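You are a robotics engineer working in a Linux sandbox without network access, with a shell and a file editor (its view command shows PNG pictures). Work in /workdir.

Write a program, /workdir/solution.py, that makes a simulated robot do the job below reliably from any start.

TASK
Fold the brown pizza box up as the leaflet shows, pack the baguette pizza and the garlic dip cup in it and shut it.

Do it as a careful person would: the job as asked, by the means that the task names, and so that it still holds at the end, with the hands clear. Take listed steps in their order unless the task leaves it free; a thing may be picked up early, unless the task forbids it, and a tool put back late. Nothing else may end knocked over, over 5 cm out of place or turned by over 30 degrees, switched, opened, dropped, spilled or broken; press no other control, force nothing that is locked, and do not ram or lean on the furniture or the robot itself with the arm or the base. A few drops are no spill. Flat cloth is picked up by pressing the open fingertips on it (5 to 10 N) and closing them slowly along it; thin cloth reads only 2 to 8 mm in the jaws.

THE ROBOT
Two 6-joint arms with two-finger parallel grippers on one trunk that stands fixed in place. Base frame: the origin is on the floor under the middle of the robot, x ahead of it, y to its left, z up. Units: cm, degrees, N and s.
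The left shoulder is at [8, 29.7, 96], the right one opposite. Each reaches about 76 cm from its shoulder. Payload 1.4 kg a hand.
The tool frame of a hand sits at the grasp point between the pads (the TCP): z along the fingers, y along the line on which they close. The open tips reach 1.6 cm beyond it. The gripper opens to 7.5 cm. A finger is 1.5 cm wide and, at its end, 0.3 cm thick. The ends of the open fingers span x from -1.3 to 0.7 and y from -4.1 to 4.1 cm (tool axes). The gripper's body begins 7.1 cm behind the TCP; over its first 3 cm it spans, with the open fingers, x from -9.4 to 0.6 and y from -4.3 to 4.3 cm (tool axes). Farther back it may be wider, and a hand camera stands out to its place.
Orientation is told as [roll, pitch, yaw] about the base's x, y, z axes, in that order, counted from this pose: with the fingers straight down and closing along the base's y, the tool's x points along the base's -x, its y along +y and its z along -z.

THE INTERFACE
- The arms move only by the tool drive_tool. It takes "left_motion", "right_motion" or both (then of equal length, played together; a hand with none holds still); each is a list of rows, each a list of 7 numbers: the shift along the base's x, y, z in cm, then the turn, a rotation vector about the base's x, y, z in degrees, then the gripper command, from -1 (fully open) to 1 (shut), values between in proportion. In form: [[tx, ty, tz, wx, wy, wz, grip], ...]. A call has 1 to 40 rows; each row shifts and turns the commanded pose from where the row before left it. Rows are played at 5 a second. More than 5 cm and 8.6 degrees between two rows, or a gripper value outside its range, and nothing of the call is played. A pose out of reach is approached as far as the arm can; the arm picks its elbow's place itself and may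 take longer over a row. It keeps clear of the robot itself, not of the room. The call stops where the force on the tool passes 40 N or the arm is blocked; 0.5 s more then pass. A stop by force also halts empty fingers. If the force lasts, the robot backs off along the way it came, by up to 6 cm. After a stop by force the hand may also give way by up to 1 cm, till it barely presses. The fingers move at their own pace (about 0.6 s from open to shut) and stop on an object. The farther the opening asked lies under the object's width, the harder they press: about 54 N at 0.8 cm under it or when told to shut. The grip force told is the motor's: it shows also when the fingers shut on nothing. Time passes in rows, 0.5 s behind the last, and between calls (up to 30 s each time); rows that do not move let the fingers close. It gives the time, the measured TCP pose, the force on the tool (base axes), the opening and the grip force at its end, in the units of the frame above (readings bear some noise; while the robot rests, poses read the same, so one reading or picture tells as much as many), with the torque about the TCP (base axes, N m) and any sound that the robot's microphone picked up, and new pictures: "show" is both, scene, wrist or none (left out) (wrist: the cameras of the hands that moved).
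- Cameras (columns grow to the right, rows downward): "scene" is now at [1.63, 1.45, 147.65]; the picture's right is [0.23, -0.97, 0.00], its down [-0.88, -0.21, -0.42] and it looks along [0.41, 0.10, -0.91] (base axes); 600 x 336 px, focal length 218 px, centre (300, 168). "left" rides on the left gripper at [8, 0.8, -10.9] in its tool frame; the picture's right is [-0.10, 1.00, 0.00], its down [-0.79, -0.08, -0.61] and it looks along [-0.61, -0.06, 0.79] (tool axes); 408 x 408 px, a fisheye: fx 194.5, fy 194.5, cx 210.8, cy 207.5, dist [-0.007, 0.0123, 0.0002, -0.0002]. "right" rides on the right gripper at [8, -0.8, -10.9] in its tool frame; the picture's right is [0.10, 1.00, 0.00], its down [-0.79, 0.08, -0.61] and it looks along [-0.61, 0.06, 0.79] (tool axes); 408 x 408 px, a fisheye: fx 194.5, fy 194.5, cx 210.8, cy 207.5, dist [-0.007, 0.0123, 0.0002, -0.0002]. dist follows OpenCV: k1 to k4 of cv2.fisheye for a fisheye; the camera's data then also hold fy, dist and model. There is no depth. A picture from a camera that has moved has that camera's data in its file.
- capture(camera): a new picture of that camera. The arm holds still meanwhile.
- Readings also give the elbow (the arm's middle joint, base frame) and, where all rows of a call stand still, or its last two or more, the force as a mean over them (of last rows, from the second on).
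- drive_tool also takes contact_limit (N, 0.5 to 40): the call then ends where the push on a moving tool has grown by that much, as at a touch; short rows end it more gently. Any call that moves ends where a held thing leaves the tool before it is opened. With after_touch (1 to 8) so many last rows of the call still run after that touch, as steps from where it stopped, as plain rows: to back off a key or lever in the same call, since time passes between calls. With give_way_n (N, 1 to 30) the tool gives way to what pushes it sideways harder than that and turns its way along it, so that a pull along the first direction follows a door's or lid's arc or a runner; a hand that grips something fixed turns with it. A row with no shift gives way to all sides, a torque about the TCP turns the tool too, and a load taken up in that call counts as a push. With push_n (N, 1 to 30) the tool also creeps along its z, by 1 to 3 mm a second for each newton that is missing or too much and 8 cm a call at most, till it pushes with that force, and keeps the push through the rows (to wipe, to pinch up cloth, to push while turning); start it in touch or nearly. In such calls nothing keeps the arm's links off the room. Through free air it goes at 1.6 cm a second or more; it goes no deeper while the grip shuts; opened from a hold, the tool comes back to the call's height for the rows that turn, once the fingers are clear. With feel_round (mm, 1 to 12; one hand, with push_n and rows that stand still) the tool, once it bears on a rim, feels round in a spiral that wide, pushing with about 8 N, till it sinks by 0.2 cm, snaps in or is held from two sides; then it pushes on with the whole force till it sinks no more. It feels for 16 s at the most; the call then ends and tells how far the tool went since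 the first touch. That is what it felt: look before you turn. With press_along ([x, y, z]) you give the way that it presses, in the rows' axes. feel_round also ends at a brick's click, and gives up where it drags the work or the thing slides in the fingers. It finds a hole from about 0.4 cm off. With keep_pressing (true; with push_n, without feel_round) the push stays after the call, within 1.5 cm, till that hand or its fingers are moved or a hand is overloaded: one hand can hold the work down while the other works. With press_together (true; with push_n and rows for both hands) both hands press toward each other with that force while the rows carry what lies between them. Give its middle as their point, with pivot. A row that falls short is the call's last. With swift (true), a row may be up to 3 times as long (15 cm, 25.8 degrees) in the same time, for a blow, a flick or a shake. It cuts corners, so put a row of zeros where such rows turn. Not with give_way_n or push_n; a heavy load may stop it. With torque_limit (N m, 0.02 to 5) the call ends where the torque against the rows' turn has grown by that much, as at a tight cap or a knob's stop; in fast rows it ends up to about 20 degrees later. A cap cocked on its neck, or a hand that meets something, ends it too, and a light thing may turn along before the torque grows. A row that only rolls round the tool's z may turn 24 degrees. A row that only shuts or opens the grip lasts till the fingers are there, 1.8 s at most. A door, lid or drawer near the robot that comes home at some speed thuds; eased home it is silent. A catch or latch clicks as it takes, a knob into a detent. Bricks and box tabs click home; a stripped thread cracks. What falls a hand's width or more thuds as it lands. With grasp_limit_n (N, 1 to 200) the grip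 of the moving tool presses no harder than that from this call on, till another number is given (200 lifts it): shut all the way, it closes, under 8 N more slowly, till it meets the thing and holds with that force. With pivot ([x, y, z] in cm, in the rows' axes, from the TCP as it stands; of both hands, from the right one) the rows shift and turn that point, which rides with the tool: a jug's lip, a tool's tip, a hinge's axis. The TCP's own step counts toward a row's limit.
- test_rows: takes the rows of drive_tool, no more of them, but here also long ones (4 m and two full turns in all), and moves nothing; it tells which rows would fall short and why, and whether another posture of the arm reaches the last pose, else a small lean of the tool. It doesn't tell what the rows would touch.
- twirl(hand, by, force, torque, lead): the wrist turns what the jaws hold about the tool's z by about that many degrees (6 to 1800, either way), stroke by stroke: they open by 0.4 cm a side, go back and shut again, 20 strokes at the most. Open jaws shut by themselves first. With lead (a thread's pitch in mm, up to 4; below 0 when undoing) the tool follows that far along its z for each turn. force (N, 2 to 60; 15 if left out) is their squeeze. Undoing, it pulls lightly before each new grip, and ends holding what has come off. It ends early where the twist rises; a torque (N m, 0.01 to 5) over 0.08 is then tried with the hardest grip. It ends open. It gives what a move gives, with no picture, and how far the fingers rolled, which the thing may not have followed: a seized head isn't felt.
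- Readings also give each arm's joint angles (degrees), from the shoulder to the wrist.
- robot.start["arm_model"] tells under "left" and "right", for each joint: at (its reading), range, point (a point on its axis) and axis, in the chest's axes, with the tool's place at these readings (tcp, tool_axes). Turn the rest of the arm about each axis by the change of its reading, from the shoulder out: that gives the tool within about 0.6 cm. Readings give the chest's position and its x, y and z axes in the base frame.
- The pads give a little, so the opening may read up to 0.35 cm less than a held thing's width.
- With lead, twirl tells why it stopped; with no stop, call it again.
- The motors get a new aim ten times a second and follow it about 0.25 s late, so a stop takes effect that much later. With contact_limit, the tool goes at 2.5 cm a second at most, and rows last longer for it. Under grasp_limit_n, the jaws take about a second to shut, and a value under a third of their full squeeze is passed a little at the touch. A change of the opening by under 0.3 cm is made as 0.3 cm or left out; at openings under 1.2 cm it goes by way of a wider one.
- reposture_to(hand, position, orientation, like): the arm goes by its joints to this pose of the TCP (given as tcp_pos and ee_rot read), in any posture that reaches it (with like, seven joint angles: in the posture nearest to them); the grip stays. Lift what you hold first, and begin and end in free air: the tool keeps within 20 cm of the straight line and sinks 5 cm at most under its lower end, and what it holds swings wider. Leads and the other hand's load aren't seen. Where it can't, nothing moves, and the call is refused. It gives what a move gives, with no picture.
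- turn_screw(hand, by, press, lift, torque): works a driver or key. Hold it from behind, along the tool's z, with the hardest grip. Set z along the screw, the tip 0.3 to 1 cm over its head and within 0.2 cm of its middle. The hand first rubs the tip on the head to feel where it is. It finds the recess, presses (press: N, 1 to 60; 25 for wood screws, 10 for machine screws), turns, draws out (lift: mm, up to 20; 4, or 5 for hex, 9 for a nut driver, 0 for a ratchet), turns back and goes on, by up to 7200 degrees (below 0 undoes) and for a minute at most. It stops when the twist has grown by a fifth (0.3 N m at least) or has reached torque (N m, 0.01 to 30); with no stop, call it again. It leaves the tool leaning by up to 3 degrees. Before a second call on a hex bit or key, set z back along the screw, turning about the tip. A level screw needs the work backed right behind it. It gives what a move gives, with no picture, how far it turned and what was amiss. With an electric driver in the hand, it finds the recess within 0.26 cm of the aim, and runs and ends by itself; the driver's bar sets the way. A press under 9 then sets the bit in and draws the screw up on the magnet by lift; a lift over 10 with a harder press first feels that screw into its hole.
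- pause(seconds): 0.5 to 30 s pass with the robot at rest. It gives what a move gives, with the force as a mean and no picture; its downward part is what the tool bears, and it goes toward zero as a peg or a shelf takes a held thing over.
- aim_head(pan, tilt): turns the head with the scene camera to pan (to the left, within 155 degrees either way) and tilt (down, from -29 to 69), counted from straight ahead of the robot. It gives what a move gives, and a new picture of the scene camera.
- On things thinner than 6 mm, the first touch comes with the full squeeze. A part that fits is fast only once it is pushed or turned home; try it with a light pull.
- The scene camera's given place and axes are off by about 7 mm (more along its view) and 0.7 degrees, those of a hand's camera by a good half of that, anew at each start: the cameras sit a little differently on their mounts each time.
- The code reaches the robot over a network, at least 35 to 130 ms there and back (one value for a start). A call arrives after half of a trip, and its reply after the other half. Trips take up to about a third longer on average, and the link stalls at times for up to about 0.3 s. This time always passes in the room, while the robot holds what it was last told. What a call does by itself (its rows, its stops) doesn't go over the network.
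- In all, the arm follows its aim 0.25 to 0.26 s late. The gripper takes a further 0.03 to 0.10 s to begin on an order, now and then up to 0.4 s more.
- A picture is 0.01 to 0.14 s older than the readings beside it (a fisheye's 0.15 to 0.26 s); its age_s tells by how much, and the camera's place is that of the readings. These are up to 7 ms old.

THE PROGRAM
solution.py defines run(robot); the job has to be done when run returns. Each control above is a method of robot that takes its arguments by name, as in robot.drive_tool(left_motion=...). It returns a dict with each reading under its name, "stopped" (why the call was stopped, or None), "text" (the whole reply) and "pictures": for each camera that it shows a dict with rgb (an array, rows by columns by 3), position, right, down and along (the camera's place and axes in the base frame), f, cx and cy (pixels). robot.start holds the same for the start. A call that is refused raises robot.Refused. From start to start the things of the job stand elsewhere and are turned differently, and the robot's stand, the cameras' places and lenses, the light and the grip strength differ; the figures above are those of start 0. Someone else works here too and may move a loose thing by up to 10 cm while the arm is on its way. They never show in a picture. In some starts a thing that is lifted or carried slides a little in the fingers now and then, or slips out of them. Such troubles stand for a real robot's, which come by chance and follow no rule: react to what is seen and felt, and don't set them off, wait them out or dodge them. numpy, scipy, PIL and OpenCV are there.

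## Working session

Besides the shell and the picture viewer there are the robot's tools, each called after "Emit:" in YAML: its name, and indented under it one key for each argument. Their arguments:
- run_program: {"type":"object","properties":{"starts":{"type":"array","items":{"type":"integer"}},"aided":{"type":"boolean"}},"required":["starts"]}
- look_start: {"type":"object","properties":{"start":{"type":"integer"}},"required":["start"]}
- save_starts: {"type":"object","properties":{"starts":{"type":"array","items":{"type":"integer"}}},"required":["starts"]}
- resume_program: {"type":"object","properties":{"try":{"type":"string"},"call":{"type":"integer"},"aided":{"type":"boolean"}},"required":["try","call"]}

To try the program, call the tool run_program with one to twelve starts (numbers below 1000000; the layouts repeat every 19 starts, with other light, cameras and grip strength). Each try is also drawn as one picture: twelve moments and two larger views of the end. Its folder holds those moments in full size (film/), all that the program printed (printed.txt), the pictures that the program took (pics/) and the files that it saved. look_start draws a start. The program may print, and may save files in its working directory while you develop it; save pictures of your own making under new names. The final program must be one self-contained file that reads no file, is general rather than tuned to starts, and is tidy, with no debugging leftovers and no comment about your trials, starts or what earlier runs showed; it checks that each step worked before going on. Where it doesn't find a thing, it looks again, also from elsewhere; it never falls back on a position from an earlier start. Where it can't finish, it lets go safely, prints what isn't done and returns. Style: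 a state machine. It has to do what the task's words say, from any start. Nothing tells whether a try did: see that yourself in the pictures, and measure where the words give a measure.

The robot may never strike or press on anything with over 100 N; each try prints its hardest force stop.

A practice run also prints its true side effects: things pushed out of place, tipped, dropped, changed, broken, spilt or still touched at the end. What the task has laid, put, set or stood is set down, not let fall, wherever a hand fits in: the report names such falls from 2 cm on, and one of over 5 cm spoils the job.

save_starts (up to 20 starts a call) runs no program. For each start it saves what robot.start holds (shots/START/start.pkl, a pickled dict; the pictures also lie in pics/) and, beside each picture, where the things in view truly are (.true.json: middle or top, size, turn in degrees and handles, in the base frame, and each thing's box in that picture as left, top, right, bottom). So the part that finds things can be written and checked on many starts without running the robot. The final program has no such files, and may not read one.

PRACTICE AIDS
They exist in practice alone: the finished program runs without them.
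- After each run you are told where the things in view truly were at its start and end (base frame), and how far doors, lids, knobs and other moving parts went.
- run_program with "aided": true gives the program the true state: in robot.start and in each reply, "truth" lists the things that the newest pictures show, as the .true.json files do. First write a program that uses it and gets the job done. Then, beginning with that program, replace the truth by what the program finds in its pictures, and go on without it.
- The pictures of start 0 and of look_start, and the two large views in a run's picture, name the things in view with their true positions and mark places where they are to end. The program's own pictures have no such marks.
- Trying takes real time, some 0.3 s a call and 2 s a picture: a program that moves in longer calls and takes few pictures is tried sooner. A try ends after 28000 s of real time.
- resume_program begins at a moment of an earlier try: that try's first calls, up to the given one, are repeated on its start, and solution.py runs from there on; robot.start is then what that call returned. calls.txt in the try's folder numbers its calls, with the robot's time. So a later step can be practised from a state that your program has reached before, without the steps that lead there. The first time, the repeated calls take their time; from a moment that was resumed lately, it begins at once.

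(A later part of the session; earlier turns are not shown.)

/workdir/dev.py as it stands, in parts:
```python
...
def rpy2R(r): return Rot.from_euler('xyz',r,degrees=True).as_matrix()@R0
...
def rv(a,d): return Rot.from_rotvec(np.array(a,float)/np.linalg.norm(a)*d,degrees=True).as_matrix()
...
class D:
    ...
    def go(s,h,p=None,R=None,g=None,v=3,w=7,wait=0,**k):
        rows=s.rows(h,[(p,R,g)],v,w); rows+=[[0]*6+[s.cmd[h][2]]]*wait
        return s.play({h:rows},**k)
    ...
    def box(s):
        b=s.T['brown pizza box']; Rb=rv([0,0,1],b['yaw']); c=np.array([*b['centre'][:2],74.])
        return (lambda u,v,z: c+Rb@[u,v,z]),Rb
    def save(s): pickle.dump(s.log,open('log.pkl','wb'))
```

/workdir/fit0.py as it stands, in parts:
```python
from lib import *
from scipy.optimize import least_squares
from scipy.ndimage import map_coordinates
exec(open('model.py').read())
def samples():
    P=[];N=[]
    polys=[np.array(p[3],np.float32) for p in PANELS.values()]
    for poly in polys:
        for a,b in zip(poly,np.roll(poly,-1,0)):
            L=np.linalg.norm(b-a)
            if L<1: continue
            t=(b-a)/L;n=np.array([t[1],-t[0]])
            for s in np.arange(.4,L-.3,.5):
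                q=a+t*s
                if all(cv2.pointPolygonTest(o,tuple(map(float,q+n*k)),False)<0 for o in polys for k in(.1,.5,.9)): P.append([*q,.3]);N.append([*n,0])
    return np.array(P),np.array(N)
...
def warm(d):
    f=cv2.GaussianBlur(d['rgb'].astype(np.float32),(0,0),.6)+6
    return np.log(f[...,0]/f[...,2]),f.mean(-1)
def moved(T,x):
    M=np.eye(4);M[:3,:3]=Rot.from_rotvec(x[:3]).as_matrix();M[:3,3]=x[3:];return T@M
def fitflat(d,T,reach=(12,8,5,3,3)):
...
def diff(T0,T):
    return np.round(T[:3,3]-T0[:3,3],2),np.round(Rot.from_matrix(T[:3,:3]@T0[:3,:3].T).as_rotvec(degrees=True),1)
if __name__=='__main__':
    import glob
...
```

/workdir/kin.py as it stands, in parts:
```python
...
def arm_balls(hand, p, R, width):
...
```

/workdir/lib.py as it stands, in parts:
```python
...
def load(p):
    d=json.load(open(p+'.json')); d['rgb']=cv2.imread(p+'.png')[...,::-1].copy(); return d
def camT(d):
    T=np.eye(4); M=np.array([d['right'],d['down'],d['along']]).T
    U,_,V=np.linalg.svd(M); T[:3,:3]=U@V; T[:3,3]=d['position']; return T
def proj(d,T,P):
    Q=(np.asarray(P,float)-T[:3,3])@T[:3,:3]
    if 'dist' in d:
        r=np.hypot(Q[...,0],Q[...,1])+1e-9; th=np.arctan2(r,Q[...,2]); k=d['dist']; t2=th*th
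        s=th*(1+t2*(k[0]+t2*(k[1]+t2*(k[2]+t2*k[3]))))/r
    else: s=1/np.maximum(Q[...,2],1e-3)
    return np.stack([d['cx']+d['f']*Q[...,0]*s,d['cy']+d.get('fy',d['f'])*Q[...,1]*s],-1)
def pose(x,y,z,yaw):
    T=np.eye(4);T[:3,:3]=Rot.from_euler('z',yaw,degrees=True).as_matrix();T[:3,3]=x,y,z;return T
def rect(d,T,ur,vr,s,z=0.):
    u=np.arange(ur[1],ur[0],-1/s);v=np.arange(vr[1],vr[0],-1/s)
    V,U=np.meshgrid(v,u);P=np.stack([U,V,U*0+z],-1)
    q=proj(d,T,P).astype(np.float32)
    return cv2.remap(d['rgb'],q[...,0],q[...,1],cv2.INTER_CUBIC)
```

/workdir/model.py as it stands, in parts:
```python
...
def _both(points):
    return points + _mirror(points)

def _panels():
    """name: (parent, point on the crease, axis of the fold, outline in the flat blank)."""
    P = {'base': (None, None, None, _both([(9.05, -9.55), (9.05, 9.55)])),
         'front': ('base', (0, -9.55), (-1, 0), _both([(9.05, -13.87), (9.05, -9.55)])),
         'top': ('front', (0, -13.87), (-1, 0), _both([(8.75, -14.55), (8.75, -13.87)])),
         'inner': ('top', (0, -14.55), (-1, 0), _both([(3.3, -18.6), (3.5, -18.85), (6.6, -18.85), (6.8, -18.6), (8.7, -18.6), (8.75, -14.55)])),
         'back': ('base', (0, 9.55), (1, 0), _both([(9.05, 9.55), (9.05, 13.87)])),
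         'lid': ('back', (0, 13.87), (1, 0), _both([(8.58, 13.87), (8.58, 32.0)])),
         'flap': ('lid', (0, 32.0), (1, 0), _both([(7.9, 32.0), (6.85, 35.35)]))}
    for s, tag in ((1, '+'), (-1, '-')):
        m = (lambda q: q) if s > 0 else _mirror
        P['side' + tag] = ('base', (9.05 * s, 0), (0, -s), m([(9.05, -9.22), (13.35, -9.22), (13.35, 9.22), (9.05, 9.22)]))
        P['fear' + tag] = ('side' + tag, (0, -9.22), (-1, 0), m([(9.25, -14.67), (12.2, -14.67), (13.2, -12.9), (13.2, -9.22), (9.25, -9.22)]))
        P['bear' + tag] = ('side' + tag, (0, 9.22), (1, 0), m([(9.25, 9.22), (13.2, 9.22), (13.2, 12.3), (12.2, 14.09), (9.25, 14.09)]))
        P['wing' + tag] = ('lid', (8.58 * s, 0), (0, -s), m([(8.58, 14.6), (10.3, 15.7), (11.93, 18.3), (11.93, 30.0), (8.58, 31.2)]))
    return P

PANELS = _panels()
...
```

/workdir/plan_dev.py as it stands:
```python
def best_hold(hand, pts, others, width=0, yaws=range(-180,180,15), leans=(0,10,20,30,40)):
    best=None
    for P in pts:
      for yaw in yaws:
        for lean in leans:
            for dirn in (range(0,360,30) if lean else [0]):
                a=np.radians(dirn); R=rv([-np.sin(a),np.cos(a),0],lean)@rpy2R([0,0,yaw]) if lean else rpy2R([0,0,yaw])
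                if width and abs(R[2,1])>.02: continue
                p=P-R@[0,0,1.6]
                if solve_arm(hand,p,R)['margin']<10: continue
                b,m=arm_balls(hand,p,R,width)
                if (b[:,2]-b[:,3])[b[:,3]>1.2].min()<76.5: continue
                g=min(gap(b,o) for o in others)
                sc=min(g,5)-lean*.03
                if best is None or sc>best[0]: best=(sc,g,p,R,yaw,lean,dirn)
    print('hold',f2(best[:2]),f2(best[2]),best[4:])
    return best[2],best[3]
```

View /workdir/view/a.png

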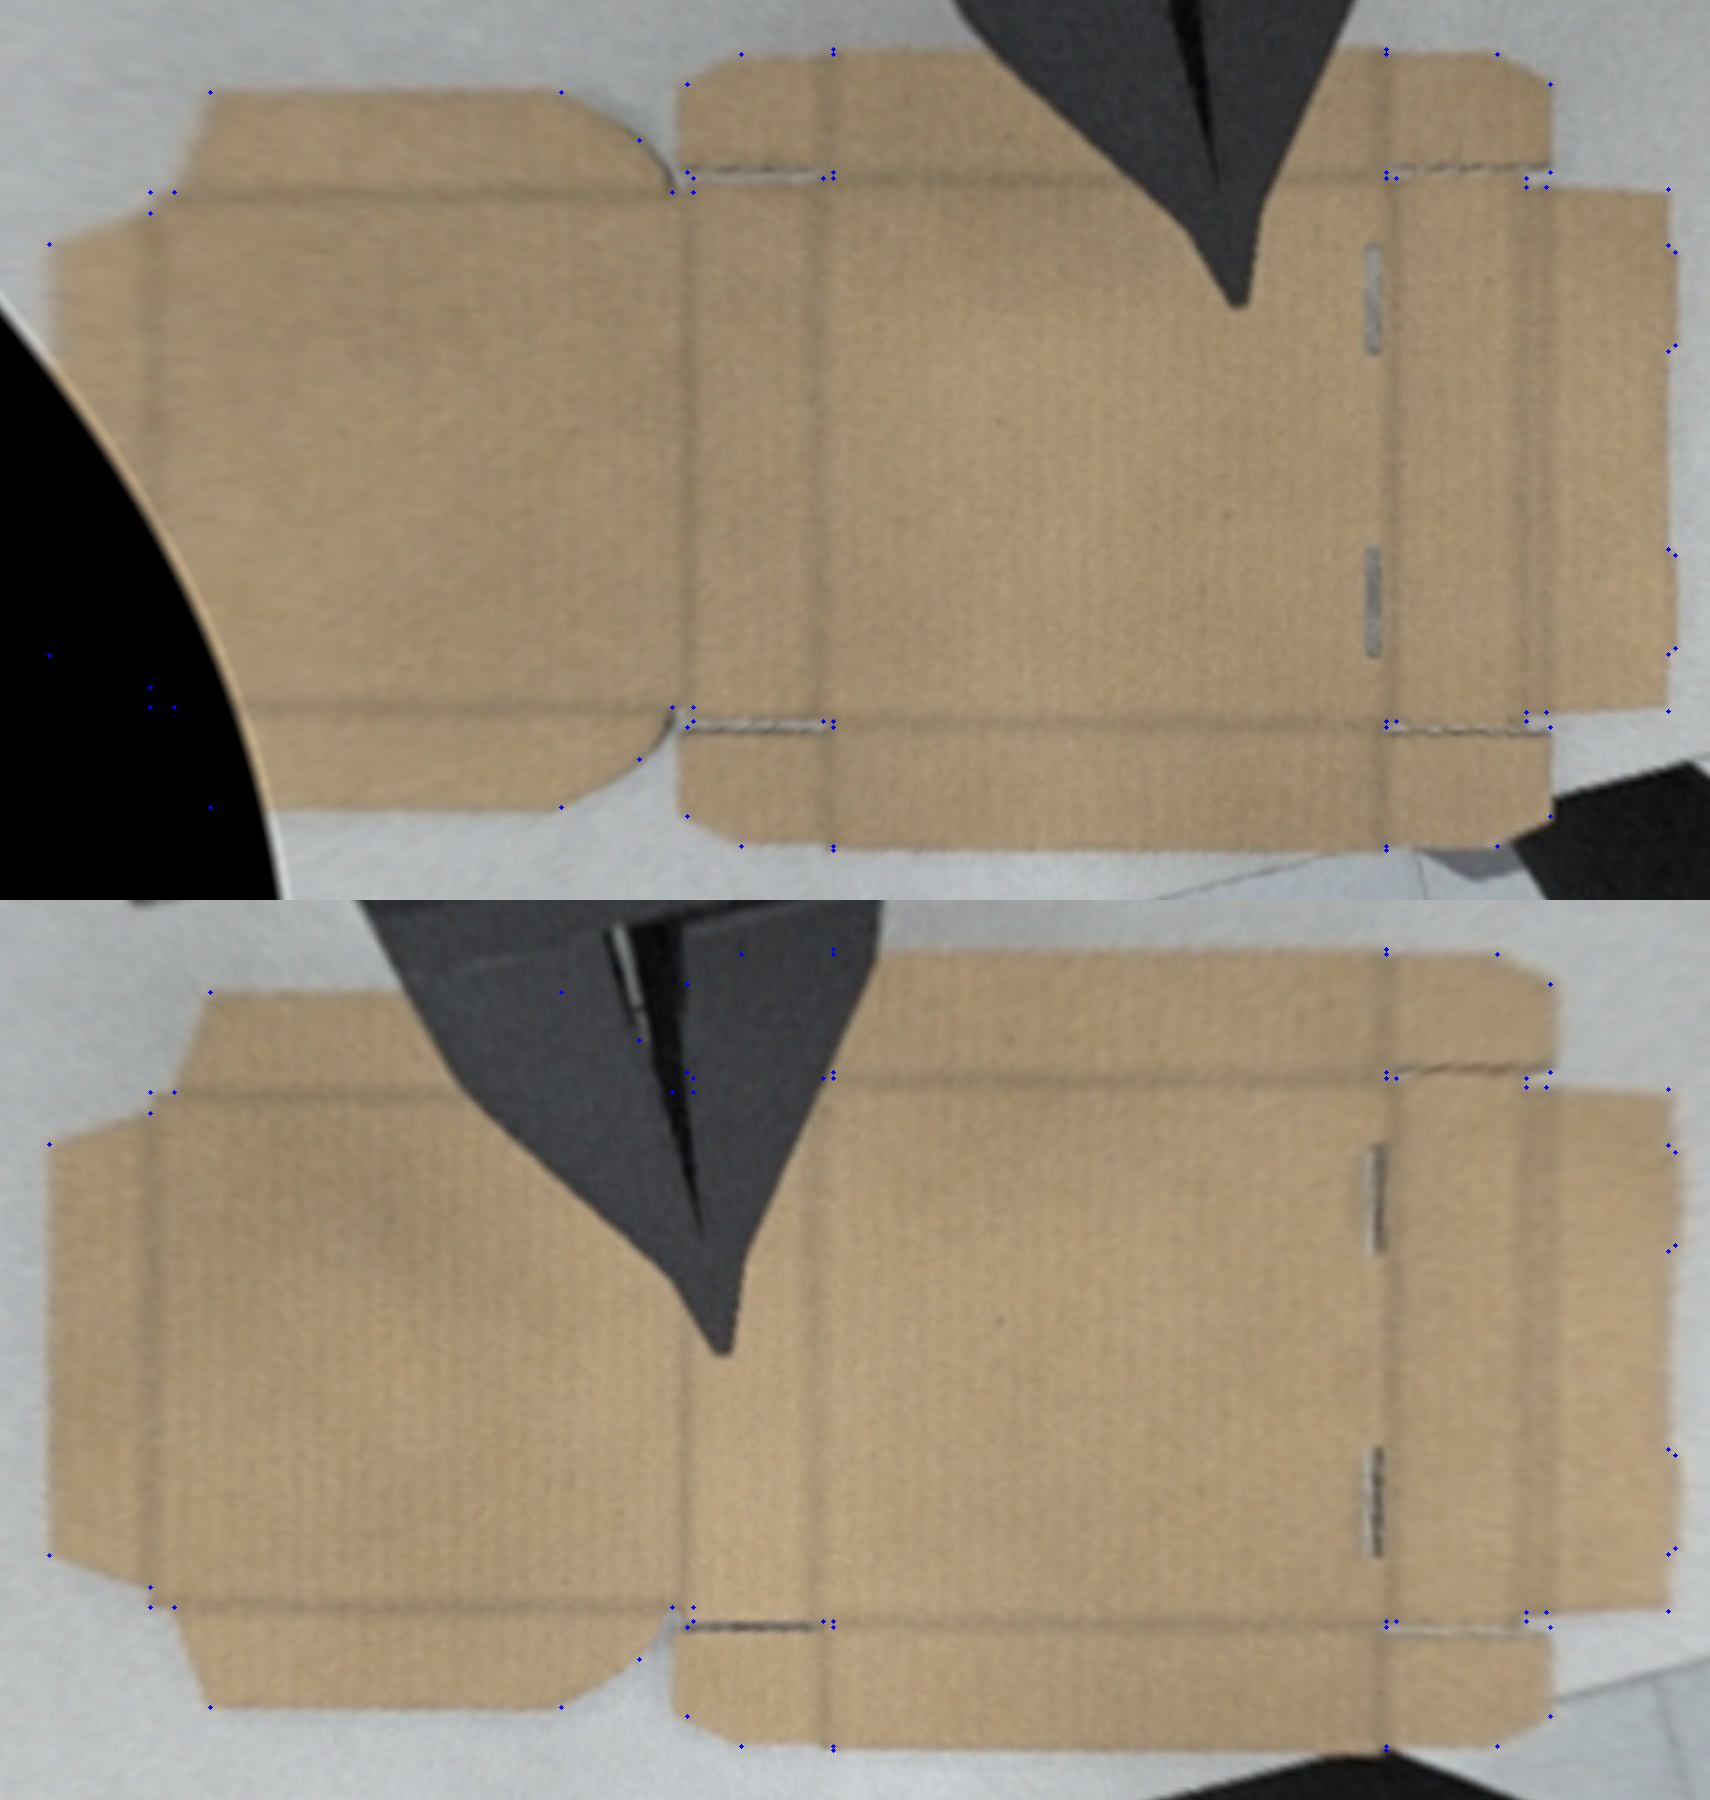

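```bash
cd /workdir; cat > ba.py <<'E'
from fit0 import *
import glob
CR=[((s*9.05,-8),(s*9.05,8)) for s in(1,-1)]+[((s*8.58,16),(s*8.58,30)) for s in(1,-1)]+[((-8,v),(8,v)) for v in(9.55,13.87,32.)]+[((-2.8,-9.55),(2.8,-9.55))]+[((s*9.8,v),(s*12.8,v)) for s in(1,-1) for v in(9.22,-9.22)]
CP=[];CN=[]
for a,b in CR:
    a=np.array(a,float);b=np.array(b,float);L=np.linalg.norm(b-a);t=(b-a)/L
    for s in np.arange(0,L,1.): CP.append([*(a+t*s),.3]);CN.append([t[1],-t[0],0])
CP=np.array(CP);CN=np.array(CN)
def creasefit(d,T):
    c,l=warm(d)
    for it in range(3):
        s=np.arange(-.9,.91,.05);t=np.cross([0,0,1],CN)
        X=proj(d,T,CP[:,None,None]+CN[:,None,None]*s[None,:,None,None]+t[:,None,None]*np.linspace(-.5,.5,9)[None,None,:,None])
        L=map_coordinates(l,[X[...,1],X[...,0]],order=1,cval=0).mean(2);L/=L.mean(1)[:,None]+1e-6
        g=L[:,:-16]+L[:,16:]-2*L[:,8:-8];k=g.argmax(1);gm=g.max(1);w=np.clip(g-.5*gm[:,None],0,None);off=(w*s[8:-8]).sum(1)/(w.sum(1)+1e-9)
        ok=(gm>.06)&(gm<.4)&(L.min(1)>.7)&(k>0)&(k<g.shape[1]-1)
        tg=proj(d,T,CP+CN*off[:,None]);tq=proj(d,T,CP+.1*t)-proj(d,T,CP);n=np.c_[tq[:,1],-tq[:,0]];n/=np.linalg.norm(n,axis=1)[:,None]
        r=least_squares(lambda x:((proj(d,moved(T,x),CP[ok])-tg[ok])*n[ok]).sum(1),np.zeros(6),loss='cauchy',f_scale=.4,x_scale=[.01]*3+[.3]*3);T=moved(T,r.x)
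    return T,ok.sum(),np.median(abs(r.fun))
acc=[]
for B,fs in ((pose(40,25.4,74,-15),[f'runs/002_start0/pics/{n}_left' for n in('000','012','016')]),(pose(43.5,11.6,74,-3),['runs/003_start9/pics/'+n for n in('000_left','006_left','013_left','005_right')])):
    for f in fs:
        d=load(f);T0=np.linalg.inv(B)@camT(d);T1,n,e=fitflat(d,T0);T,n,e=creasefit(d,T1); print(f,n,round(e,2),*diff(T1,T))
        im=rect(d,T,(-15,15),(-20,37),30,.3).astype(np.float32)+6
        c=np.log(im[...,0]/im[...,2]);l=im.mean(-1);w=np.percentile(l,80)
        lo,hi=np.percentile(c[l>.5*w],[8,70]);c=(c-lo)/(hi-lo);c[l<.45*w]=np.nan
        acc+=[c,c[::-1]]
m=np.nanmedian(acc,0)[:450]
im=cv2.cvtColor((np.clip(np.nan_to_num(m),0,1)*200+30).astype(np.uint8),cv2.COLOR_GRAY2BGR)
for p in PANELS.values():
    for u,v in p[3]: cv2.circle(im,(int((37-v)*30),int((15-u)*30)),2,(0,0,255),-1)
cv2.imwrite('view/a.png',im)
cs,_=cv2.findContours(np.pad((np.nan_to_num(m)>.5).astype(np.uint8),0),cv2.RETR_CCOMP,cv2.CHAIN_APPROX_NONE)
for c in sorted(cs,key=len)[-2:]: print([(round(15-y/30,2),round(37-x/30,2)) for x,y in cv2.approxPolyDP(c,2,True)[:,0].tolist()])
E
python3 ba.py 2>/dev/null
```

```text
runs/002_start0/pics/000_left 72 0.12 [ 0.26 -0.69 -0.13] [0.7 0.2 0.4]
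runs/002_start0/pics/012_left 105 0.15 [ 0.12 -0.37 -0.16] [0.4 0.2 0. ]
runs/002_start0/pics/016_left 107 0.23 [ 0.08 -0.61  0.13] [0.7 0.1 0.2]
runs/003_start9/pics/000_left 76 0.14 [-0.11 -0.68 -0.08] [ 0.6 -0.3  0.5]
runs/003_start9/pics/006_left 107 0.13 [-0.06 -0.6  -0.26] [ 0.6 -0.3  0.3]
runs/003_start9/pics/013_left 100 0.19 [-0.02 -0.52 -0.1 ] [ 0.5 -0.2  0.1]
runs/003_start9/pics/005_right 47 0.07 [ 0.07 -0.16 -0.28] [ 0.3 -0.1  0.1]
[(6.7, -9.0), (6.47, -9.17), (3.73, -9.17), (3.4, -9.1), (3.23, -8.83), (3.57, -8.67), (6.2, -8.63), (6.6, -8.7)]
[(6.3, -18.9), (6.87, -18.63), (8.17, -18.6), (8.4, -18.43), (8.6, -16.8), (8.7, -14.33), (8.9, -13.97), (9.3, -13.87), (9.37, -14.43), (9.6, -14.73), (12.03, -14.77), (12.77, -13.5), (13.13, -12.47), (13.07, -9.93), (13.33, -8.7), (13.3, 8.87), (13.1, 9.5), (13.1, 12.13), (12.4, 13.7), (12.03, 14.17), (9.7, 14.2), (9.4, 14.07), (9.23, 13.37), (8.7, 14.07), (8.83, 14.4), (9.87, 14.97), (10.7, 15.87), (11.73, 17.6), (12.03, 18.4), (12.07, 29.5), (11.83, 29.97), (11.1, 30.33), (10.23, 30.57), (9.2, 31.0), (8.83, 31.3), (8.57, 31.83), (8.03, 32.2), (7.13, 34.87), (6.8, 35.37), (5.3, 35.47), (0.03, 35.43), (0.03, -18.6), (3.03, -18.6), (3.67, -18.9)]
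```

View /workdir/view/a.png

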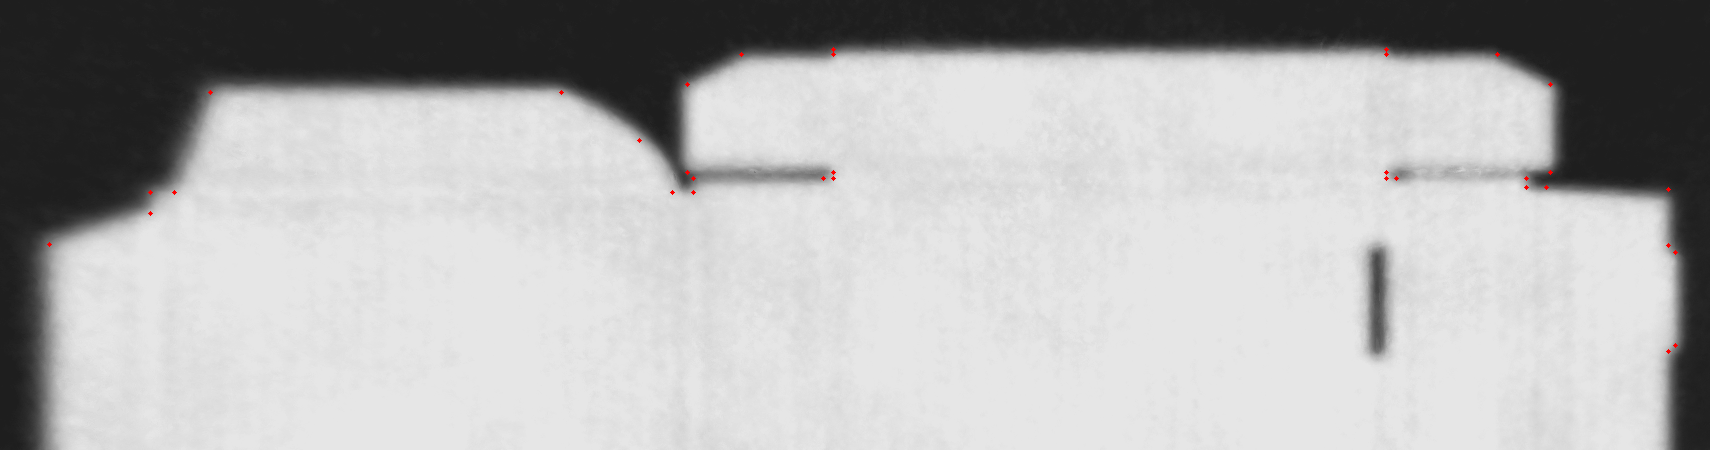

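```bash
cd /workdir; python3 - <<'E'
s=open('model.py').read()
s=s.replace("_both([(8.75, -14.55), (8.75, -13.87)])","_both([(8.7, -14.55), (8.7, -13.87)])")
s=s.replace("[(3.3, -18.6), (3.5, -18.85), (6.6, -18.85), (6.8, -18.6), (8.7, -18.6), (8.75, -14.55)]","[(3.3, -18.53), (3.6, -18.83), (6.4, -18.83), (6.7, -18.53), (8.4, -18.53), (8.7, -14.55)]")
s=s.replace("[(7.9, 32.0), (6.85, 35.35)]","[(7.95, 32.0), (6.85, 35.35)]")
s=s.replace("[(9.25, -14.67), (12.2, -14.67), (13.2, -12.9), (13.2, -9.22), (9.25, -9.22)]","[(9.33, -14.67), (12.1, -14.67), (13.08, -12.7), (13.08, -9.22), (9.33, -9.22)]")
s=s.replace("[(9.25, 9.22), (13.2, 9.22), (13.2, 12.3), (12.2, 14.09), (9.25, 14.09)]","[(9.33, 9.22), (13.08, 9.22), (13.08, 12.2), (12.1, 14.09), (9.33, 14.09)]")
s=s.replace("[(8.58, 14.6), (10.3, 15.7), (11.93, 18.3), (11.93, 30.0), (8.58, 31.2)]","[(8.58, 14.4), (9.8, 15.05), (10.8, 16.2), (11.93, 18.25), (11.93, 29.85), (8.58, 31.2)]")
open('model.py','w').write(s)
E
python3 ba.py 2>/dev/null | head -7
cat > t.py <<'E'
from fit0 import *
import glob
def ray(d,q):
    x=(q[0]-d['cx'])/d['f'];y=(q[1]-d['cy'])/d['fy'];r=np.hypot(x,y);th=r
    for i in range(5): k=d['dist'];t2=th*th;th=r/(1+t2*(k[0]+t2*(k[1]+t2*(k[2]+t2*k[3]))))
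    return np.array([x/r*np.sin(th),y/r*np.sin(th),np.cos(th)])
out=[]
for f,B,h,li in (('runs/003_start9/pics/028_left',pose(43.5,11.6,74,-3),'left',-6),(sorted(glob.glob('runs/006*/pics/*right.png'))[1][:-4],pose(43.5,11.6,74,-3),'right',4)):
    d=load(f);T0=np.linalg.inv(B)@camT(d);T,n,e=fitflat(d,T0)
    r=pickle.load(open(f.split('pics')[0]+'log.pkl','rb'))[li]
    H=np.eye(4);H[:3,:3]=rpy2R(r[h+'_ee_rot']);H[:3,3]=r[h+'_tcp_pos']
    M=np.linalg.inv(H)@camT(d);print(np.round(M,3))
    Hb=T@np.linalg.inv(M);w=r[h+'_gripper_width']/2
    im=cv2.resize(d['rgb'],None,fx=8,fy=8,interpolation=cv2.INTER_CUBIC);im=(255*(im/255)**.6).astype(np.uint8)
    for s in(1,-1):
      for p in([.6,s*w,1.6],[-.6,s*w,1.6],[.6,s*(w+.3),1.6],[.6,s*w,0]):
        q=(proj(d,M,np.array(p))+.5)*8;cv2.circle(im,(int(q[0]),int(q[1])),3,(255,0,0),-1);print(p,np.round(Hb@[*p,1],2)[:3])
    out.append(im[160*8:215*8,130*8:290*8])
cv2.imwrite('view/a.png',np.vstack(out)[...,::-1])
E
python3 t.py
```

```text
runs/002_start0/pics/000_left 72 0.12 [ 0.27 -0.34  0.09] [0.3 0.4 0.2]
runs/002_start0/pics/012_left 105 0.15 [ 0.09 -0.14 -0.  ] [0.1 0.  0. ]
runs/002_start0/pics/016_left 107 0.23 [ 0.04 -0.3   0.12] [0.4 0.  0.1]
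runs/003_start9/pics/000_left 76 0.14 [-0.11 -0.32  0.04] [ 0.3 -0.2  0.3]
runs/003_start9/pics/006_left 107 0.13 [ 0.01 -0.37 -0.08] [ 0.4 -0.1  0.2]
runs/003_start9/pics/013_left 100 0.19 [ 0.02 -0.25 -0.  ] [ 0.2 -0.1  0.1]
runs/003_start9/pics/005_right 47 0.07 [ 0.08 -0.21 -0.09] [0.2 0.  0.1]
[[-9.8000e-02 -7.8800e-01 -6.0800e-01  7.9850e+00]
 [ 9.9500e-01 -7.7000e-02 -6.0000e-02  8.0800e-01]
 [ 1.0000e-03 -6.1100e-01  7.9100e-01 -1.0837e+01]
 [ 0.0000e+00  0.0000e+00  0.0000e+00  1.0000e+00]]
[0.6, 0.0, 1.6] [-0.22  1.32  0.74]
[-0.6, 0.0, 1.6] [0.97 1.37 0.67]
[0.6, 0.3, 1.6] [-0.24  1.62  0.75]
[0.6, 0.0, 0] [-0.13  1.25  2.34]
[0.6, -0.0, 1.6] [-0.22  1.32  0.74]
[-0.6, -0.0, 1.6] [0.97 1.37 0.67]
[0.6, -0.3, 1.6] [-0.21  1.02  0.73]
[0.6, -0.0, 0] [-0.13  1.25  2.34]
[[ 9.7000e-02 -7.8700e-01 -6.0900e-01  8.1640e+00]
 [ 9.9500e-01  7.7000e-02  6.0000e-02 -6.7600e-01]
 [-1.0000e-03 -6.1200e-01  7.9100e-01 -1.0983e+01]
 [ 0.0000e+00  0.0000e+00  0.0000e+00  1.0000e+00]]
[0.6, 3.74, 1.6] [-14.44  -5.9    0.59]
[-0.6, 3.74, 1.6] [-14.4   -4.74   0.87]
[0.6, 4.04, 1.6] [-14.7   -5.86   0.45]
[0.6, 3.74, 0] [-15.23  -6.2    1.95]
[0.6, -3.74, 1.6] [-7.95 -7.01  4.14]
[-0.6, -3.74, 1.6] [-7.9  -5.84  4.42]
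[0.6, -4.04, 1.6] [-7.69 -7.05  4.28]
[0.6, -3.74, 0] [-8.74 -7.31  5.49]
```

View /workdir/view/a.png

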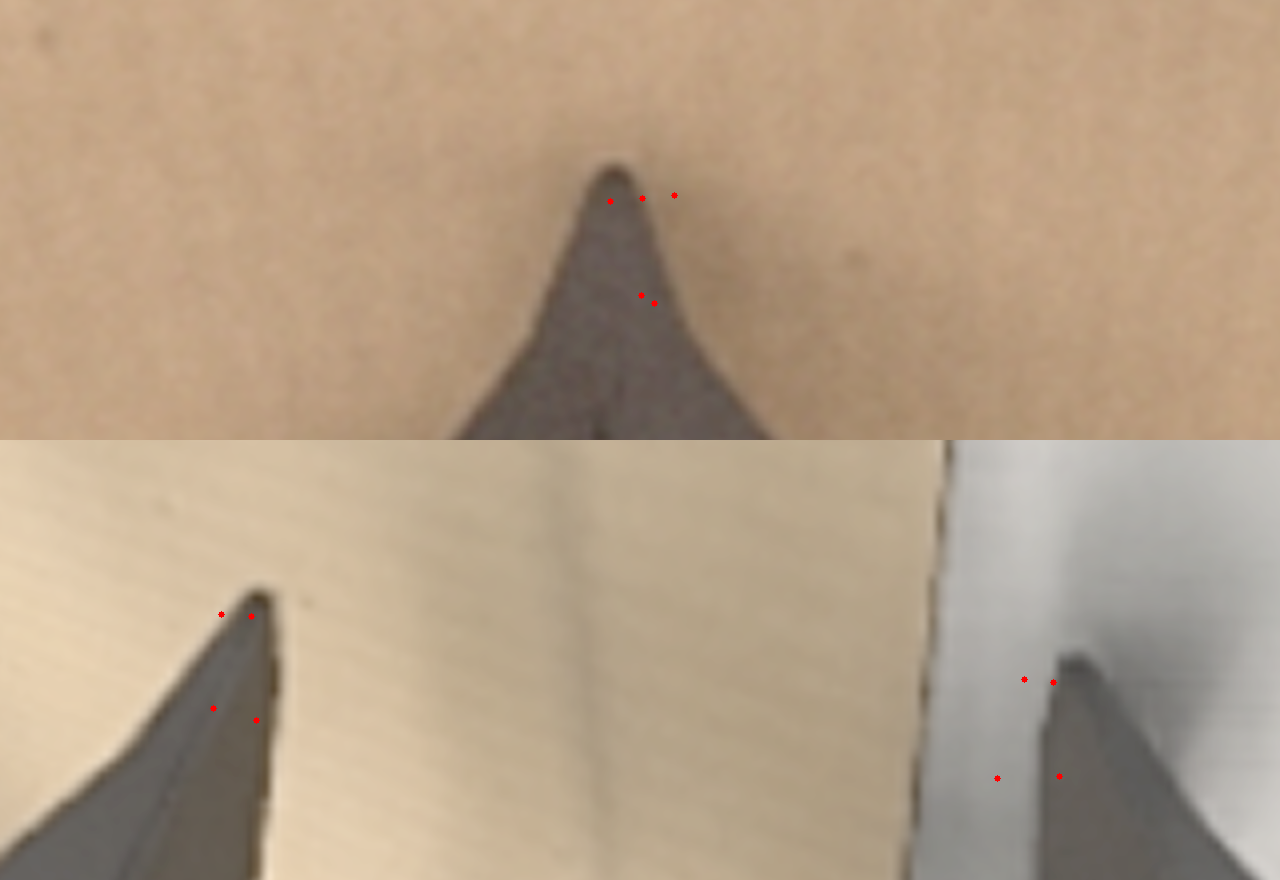

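```bash
cd /workdir
python3 - <<'E'
a=open('lib.py').read(); b=open('fit0.py').read()
a=a[a.index('def camT'):a.index('def rect')]
b=b[b.index('def samples'):b.index("if __name__")]
open('vis_dev.py','w').write("from scipy.optimize import least_squares\nfrom scipy.ndimage import map_coordinates\n"+a+b+'''
def handT(r,h):
    H=np.eye(4);H[:3,:3]=rpy2R(r[h+'_ee_rot']);H[:3,3]=r[h+'_tcp_pos'];return H
def locate(d,h):
    pic=d.r['pictures'][h]; b=d.T['brown pizza box']; Bw=pose(*b['centre'][:2],74,b['yaw'])
    T0=np.linalg.inv(Bw)@camT(pic); T,n,e=fitflat(pic,T0,(20,14,8,5,3,3)); print('fit',n,round(e,2),*diff(T0,T))
    Bh=camT(pic)@np.linalg.inv(T)
    return (lambda u,v,z: (Bh@[u,v,z,1])[:3]),Bh[:3,:3]
''')
E
cat > mk.sh <<'E'
#!/bin/bash
cat dev.py kin.py plan_dev.py model.py vis_dev.py $1 > solution.py
E
cat > e2.py <<'E'
def run(robot):
    d=D(robot); B,Rb=d.box()
    d.go('right',[35,-14,95],rpy2R([0,0,60]),-1)
    def RR(t): return Rb@rv([0,1,0],-t)@rpy2R([0,0,90])
    def tcp(u,v,z,R,w=7.5): # inner corner of the outer finger's tip
        s=np.sign((Rb.T@R)[0,1])
        return B(u,v,z)-R@[0,-s*w/2,1.6]
    V=-6
    others=[arm_balls('right',tcp(u,V,z,RR(t)),RR(t),7.5)[0] for u,z,t in((-15,0,10),(-9,2.5,0),(-6,2.5,0))]
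    p,RL=best_hold('left',[B(-2,8,.3)],others)
    d.go('left',p+[0,0,6],RL,g=1,wait=2)
    d.go('left',p-[0,0,2.5],v=1,wait=2)
    R=RR(10)
    d.go('right',tcp(-14.2,V,3,R),R,g=-1,wait=3,show='wrist')
    B,Rb=locate(d,'right'); R=RR(10)
    d.go('right',tcp(-14.2,V,1,R),R,v=1,wait=1)
    d.go('right',tcp(-14.2,V,-.2,R),v=.4,wait=1,show='wrist')
    for u,z in((-13.2,-.2),(-12.4,-.2),(-11.8,-.2),(-11.7,.5),(-11.6,1.1),(-11.4,1.7),(-11,2.2),(-10,2.7)):
        d.go('right',tcp(u,V,z,R),v=.3,wait=1,show='wrist',tag=f'{u} {z}')
    R=RR(0)
    for u,z in((-9.3,2.7),(-12,2.7),(-8,2.7),(-12,2.7),(-7,2.7),(-12,2.7),(-6,2.4),(-12,2.4)):
        d.go('right',tcp(u,V,z,R),R,v=1,wait=2,show='wrist',tag=f'{u} {z}')
    robot.pause(seconds=10); d.n+=1
    d.go('right',None,wait=1,show='wrist')
    d.save()
E
./mk.sh e2.py
```

```text
(no output)
```

Emit:
run_program:
  starts: [9]
  aided: true

```text
start 9: the program ran to its end; ended at 51 s after 24 calls; force stops 0; side effects: pizza box is still touched; picture: runs/007_start9/film.png
truly, at the start (base frame, cm): brown pizza box middle [43.5, 11.6, 74.1], turned -3.0 degrees; baguette pizza middle [38.4, -13.2, 75.3], turned -17.0 degrees; brown pizza box inside top [43.5, 11.7, 74.3], turned -3.0 degrees; garlic dip cup middle [60.5, -10.7, 75.4], turned 27.0 degrees; brown pizza box left front ear middle [31.8, 0.2, 74.1], turned to -0.0 degrees (shut 90.0, open 0.0); brown pizza box inner wall middle [42.8, -5.1, 74.1], turned to 0.0 degrees (shut 90.0, open 0.0); brown pizza box wall top middle [42.9, -2.6, 74.1], turned to 0.0 degrees (shut 90.0, open 0.0); brown pizza box left side middle [32.3, 12.1, 74.1], turned to 0.0 degrees (shut 90.0, open 0.0); brown pizza box front wall middle [43.0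, -0.1, 74.1], turned to -0.0 degrees (shut 90.0, open 0.0); brown pizza box left back ear middle [32.9, 23.7, 74.1], turned to 0.0 degrees (shut 90.0, open 0.0); brown pizza box back wall middle [44.1, 23.3, 74.1], turned to -0.0 degrees (shut 90.0, open 0.0); brown pizza box left lid wing middle [34.4, 35.2, 74.1], turned to 0.0 degrees (shut 90.0, open 0.0); brown pizza box right front ear middle [54.2, -0.9, 74.1], turned to -0.0 degrees (shut 90.0, open 0.0); brown pizza box lid middle [44.6, 34.5, 74.1], turned to 0.0 degrees (shut 90.0, open 0.0); brown pizza box right side middle [54.7, 11.0, 74.1], turned to 0.0 degrees (shut 90.0, open 0.0); brown pizza box right back ear middle [55.3, 22.7, 74.1], turned to 0.0 degrees (shut 90.0, open 0.0)
truly, at the end (base frame, cm): brown pizza box middle [43.6, 11.5, 74.1], turned -2.0 degrees; baguette pizza middle [38.4, -13.2, 75.3], turned -17.0 degrees; brown pizza box inside top [43.6, 11.6, 74.3], turned -2.0 degrees; garlic dip cup middle [60.5, -10.7, 75.4], turned 27.0 degrees; brown pizza box back wall middle [44.1, 23.2, 74.1], turned to 0.0 degrees (shut 90.0, open 0.0); brown pizza box left front ear middle [32.0, -0.1, 74.2], turned to 0.0 degrees (shut 90.0, open 0.0); brown pizza box left side middle [32.4, 11.9, 74.2], turned to 0.1 degrees (shut 90.0, open 0.0); brown pizza box left back ear middle [32.9, 23.5, 74.2], turned to 0.0 degrees (shut 90.0, open 0.0); brown pizza box front wall middle [43.2, -0.3, 74.2], turned to -0.0 degrees (shut 90.0, open 0.0); brown pizza box wall top middle [43.1, -2.8, 74.2], turned to -0.0 degrees (shut 90.0, open 0.0); brown pizza box right back ear middle [55.2, 22.7, 74.2], turned to 0.0 degrees (shut 90.0, open 0.0); brown pizza box inner wall middle [43.0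, -5.2, 74.2], turned to -0.0 degrees (shut 90.0, open 0.0); brown pizza box lid middle [44.5, 34.4, 74.1], turned to -0.0 degrees (shut 90.0, open 0.0); brown pizza box right side middle [54.8, 11.0, 74.2], turned to 0.0 degrees (shut 90.0, open 0.0); brown pizza box left lid wing middle [34.2, 35.0, 74.2], turned to 0.0 degrees (shut 90.0, open 0.0); brown pizza box right lid wing middle [54.7, 34.3, 74.1], turned to 0.0 degrees (shut 90.0, open 0.0)
truly, parts that move: brown pizza box left front ear turns from 90 (shut) to 0 (open) degrees: -0 at the start, -0 to -0 on the way, 0 at the end; brown pizza box inner wall turns from 90 (shut) to 0 (open) degrees: 0 at the start, 0 to 0 on the way, -0 at the end; brown pizza box wall top turns from 90 (shut) to 0 (open) degrees: 0 at the start, 0 to 0 on the way, -0 at the end; brown pizza box left side turns from 90 (shut) to 0 (open) degrees: 0 at the start, 0 to 0.1 on the way, 0.1 at the end; brown pizza box front wall turns from 90 (shut) to 0 (open) degrees: -0 at the start, -0 to -0 on the way, -0 at the end; brown pizza box left back ear turns from 90 (shut) to 0 (open) degrees: 0 at the start, 0 to 0 on the way, 0 at the end; brown pizza box back wall turns from 90 (shut) to 0 (open) degrees: -0 at the start, -0 to -0 on the way, 0 at the end; brown pizza box left lid wing turns from 90 (shut) to 0 (open) degrees: 0 at the start, 0 to 0 on the way, 0 at the end
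 -0.2 w 0.00
#3  l p 42.43 20.50 75.01 e -0.01 -0.08 1.98 a -0.2 1.2 0.5 F -1.9 1.3 6.5 w 0.00
#4  r p 32.19 6.19 79.56 e -0.23 0.02 0.33 a 0.2 0.2 -0.3 F -1.0 -1.9 0.4 w 7.50 |  box 43.5 11.6 74.1 -3.0 t0
fit 159 0.23 [ 0.5  -0.17  0.21] [-1.9  0.7 -2.4]
#5  r p 31.69 6.88 77.65 e -0.07 0.03 0.33 a 0.2 -0.2 -0.4 F 0.2 0.3 0.6 w 7.50
#6  r p 31.73 6.97 76.63 e -0.04 0.08 0.51 a 0.3 -0.3 -0.4 F -1.4 -0.6 2.4 w 7.50 |  box 43.5 11.5 74.1 -3.0 t0
#7 -13.2 -0.2 r p 32.07 6.89 76.56 e -0.70 0.01 0.43 a -0.3 0.7 -0.0 F -0.8 -0.4 1.5 w 7.50 |  box 43.5 11.5 74.1 -3.0 t0
#8 -12.4 -0.2 r p 32.93 6.86 76.54 e -0.64 -0.01 0.40 a 0.0 1.2 -0.1 F -1.5 -0.1 0.9 w 7.50 |  box 43.5 11.5 74.1 -3.0 t0
#9 -11.8 -0.2 r p 33.21 6.91 76.48 e -0.96 0.04 0.33 a -0.2 1.5 0.1 F -2.2 -1.0 1.2 w 7.50 |  box 43.5 11.5 74.1 -3.0 t0
#10 -11.7 0.5 r p 33.33 6.80 76.58 e -0.93 -0.04 -0.27 a -0.3 1.5 -0.1 F -0.7 -0.3 -0.5 w 7.50 |  box 43.6 11.5 74.1 -2.0 t0
#11 -11.6 1.1 r p 33.50 6.75 76.83 e -0.85 -0.07 -0.62 a -0.5 1.4 -0.1 F 0.5 1.0 0.0 w 7.50 |  box 43.7 11.5 74.1 -2.0 t0
#12 -11.4 1.7 r p 34.09 6.80 77.51 e -0.46 -0.00 -0.54 a -0.1 0.9 -0.2 F 0.3 0.4 -0.7 w 7.50 |  box 43.7 11.5 74.1 -2.0 t0
#13 -11 2.2 r p 34.57 6.77 78.09 e -0.37 -0.01 -0.47 a 0.0 0.8 -0.1 F -0.7 -0.8 -1.0 w 7.50 |  box 43.7 11.5 74.1 -2.0 t0
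#14 -10 2.7 r p 35.74 6.97 79.24 e -0.19 0.22 0.17 a 0.7 0.2 -0.1 F 0.1 -2.1 0.4 w 7.50 |  box 43.7 11.5 74.1 -2.0 t0
#15 -9.3 2.7 r p 36.96 6.67 78.66 e -0.02 -0.09 0.20 a 0.4 -0.5 -0.3 F -2.0 -2.8 -0.0 w 7.50 |  box 43.7 11.5 74.1 -2.0 t0
#16 -12 2.7 r p 34.35 6.54 78.20 e 0.07 -0.25 -0.22 a -0.2 -0.0 -0.2 F 2.2 2.8 -0.3 w 7.50 |  box 43.7 11.5 74.1 -2.0 t0
#17 -8 2.7 r p 38.43 6.81 78.69 e 0.15 0.06 0.21 a 0.4 -0.6 -0.3 F -1.3 -1.4 -0.4 w 7.50 |  box 43.6 11.5 74.1 -2.0 t0
#18 -12 2.7 r p 34.28 6.53 78.09 e 0.00 -0.26 -0.33 a -0.3 -0.0 -0.2 F 1.5 2.2 -0.6 w 7.50 |  box 43.6 11.5 74.1 -2.0 t0
#19 -7 2.7 r p 39.25 6.82 78.69 e -0.02 0.08 0.20 a 0.3 -0.5 -0.3 F -2.9 -3.0 0.5 w 7.50 |  box 43.6 11.5 74.1 -2.0 t0
#20 -12 2.7 r p 34.30 6.62 78.14 e 0.02 -0.17 -0.28 a -0.4 0.2 -0.0 F 2.2 2.6 -0.6 w 7.50 |  box 43.6 11.5 74.1 -2.0 t0
#21 -6 2.4 r p 40.28 6.67 78.24 e 0.00 -0.07 0.03 a -0.2 -0.2 -0.3 F -2.4 -2.9 -0.1 w 7.50 |  box 43.6 11.5 74.1 -2.0 t0
#22 -12 2.4 r p 34.36 6.56 77.87 e 0.08 -0.24 -0.25 a -0.4 0.2 -0.0 F 1.9 2.3 -0.4 w 7.50 |  box 43.6 11.5 74.1 -2.0 t0
#24  r p 34.34 6.56 77.88 e 0.06 -0.24 -0.24 a -0.4 0.2 -0.0 F 0.6 0.9 -0.4 w 7.50 |  box 43.6 11.5 74.1 -2.0 t0
```

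```bash
cd /workdir; cat > e2.py <<'E'
def run(robot):
    d=D(robot); B,Rb=d.box()
    d.go('right',[30,-14,95],rpy2R([0,0,60]),-1)
    def RR(t): return Rb@rv([0,1,0],-t)@rpy2R([0,0,90])
    def tcp(u,v,z,R,w=7.5): # inner corner of the outer finger's tip
        s=np.sign((Rb.T@R)[0,1])
        return B(u,v,z)-R@[0,-s*w/2,1.6]
    V=-3
    others=[arm_balls('right',tcp(u,V,z,RR(t)),RR(t),7.5)[0] for u,z,t in((-15,0,10),(-9,2.5,0),(-6,2.5,0))]
    p,RL=best_hold('left',[B(6,V,.3)],others,leans=(10,20,30))
    d.go('left',p+[0,0,6],RL,g=1,wait=2)
    d.go('left',p-[0,0,3.5],v=1,wait=2)
    for tilt,push in ((10,2.5),(0,3.5),(20,3.5),(-1,4.5)):
        R=RR(max(tilt,5))
        d.go('right',tcp(-14.2,V,3,R),R,g=-1,wait=3,show='wrist')
        B,Rb=locate(d,'right'); R=RR(tilt+3)
        d.go('right',tcp(-14.2,V,-.3,R),R,v=.5,wait=1)
        e=-13.35+push
        for u,z in((e,-.3),(e,.4),(e,1),(e,1.6),(e+.3,2.3)):
            d.go('right',tcp(u,V,z,R),v=.3,wait=1,show='wrist',tag=f'{u:.1f} {z}')
        if d.T['left side']['now']>5: break
    else: return
    R=RR(0)
    for u,z in((-9.3,2.7),(-12,2.7),(-8,2.7),(-12,2.7),(-7,2.7),(-12,2.7),(-6,2.4),(-12,2.4)):
        d.go('right',tcp(u,V,z,R),R,v=1,wait=2,show='wrist',tag=f'{u} {z}')
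    robot.pause(seconds=10); d.n+=1
    d.go('right',None,wait=1,show='wrist')
    d.save()
E
./mk.sh e2.py
```

```text
(no output)
```

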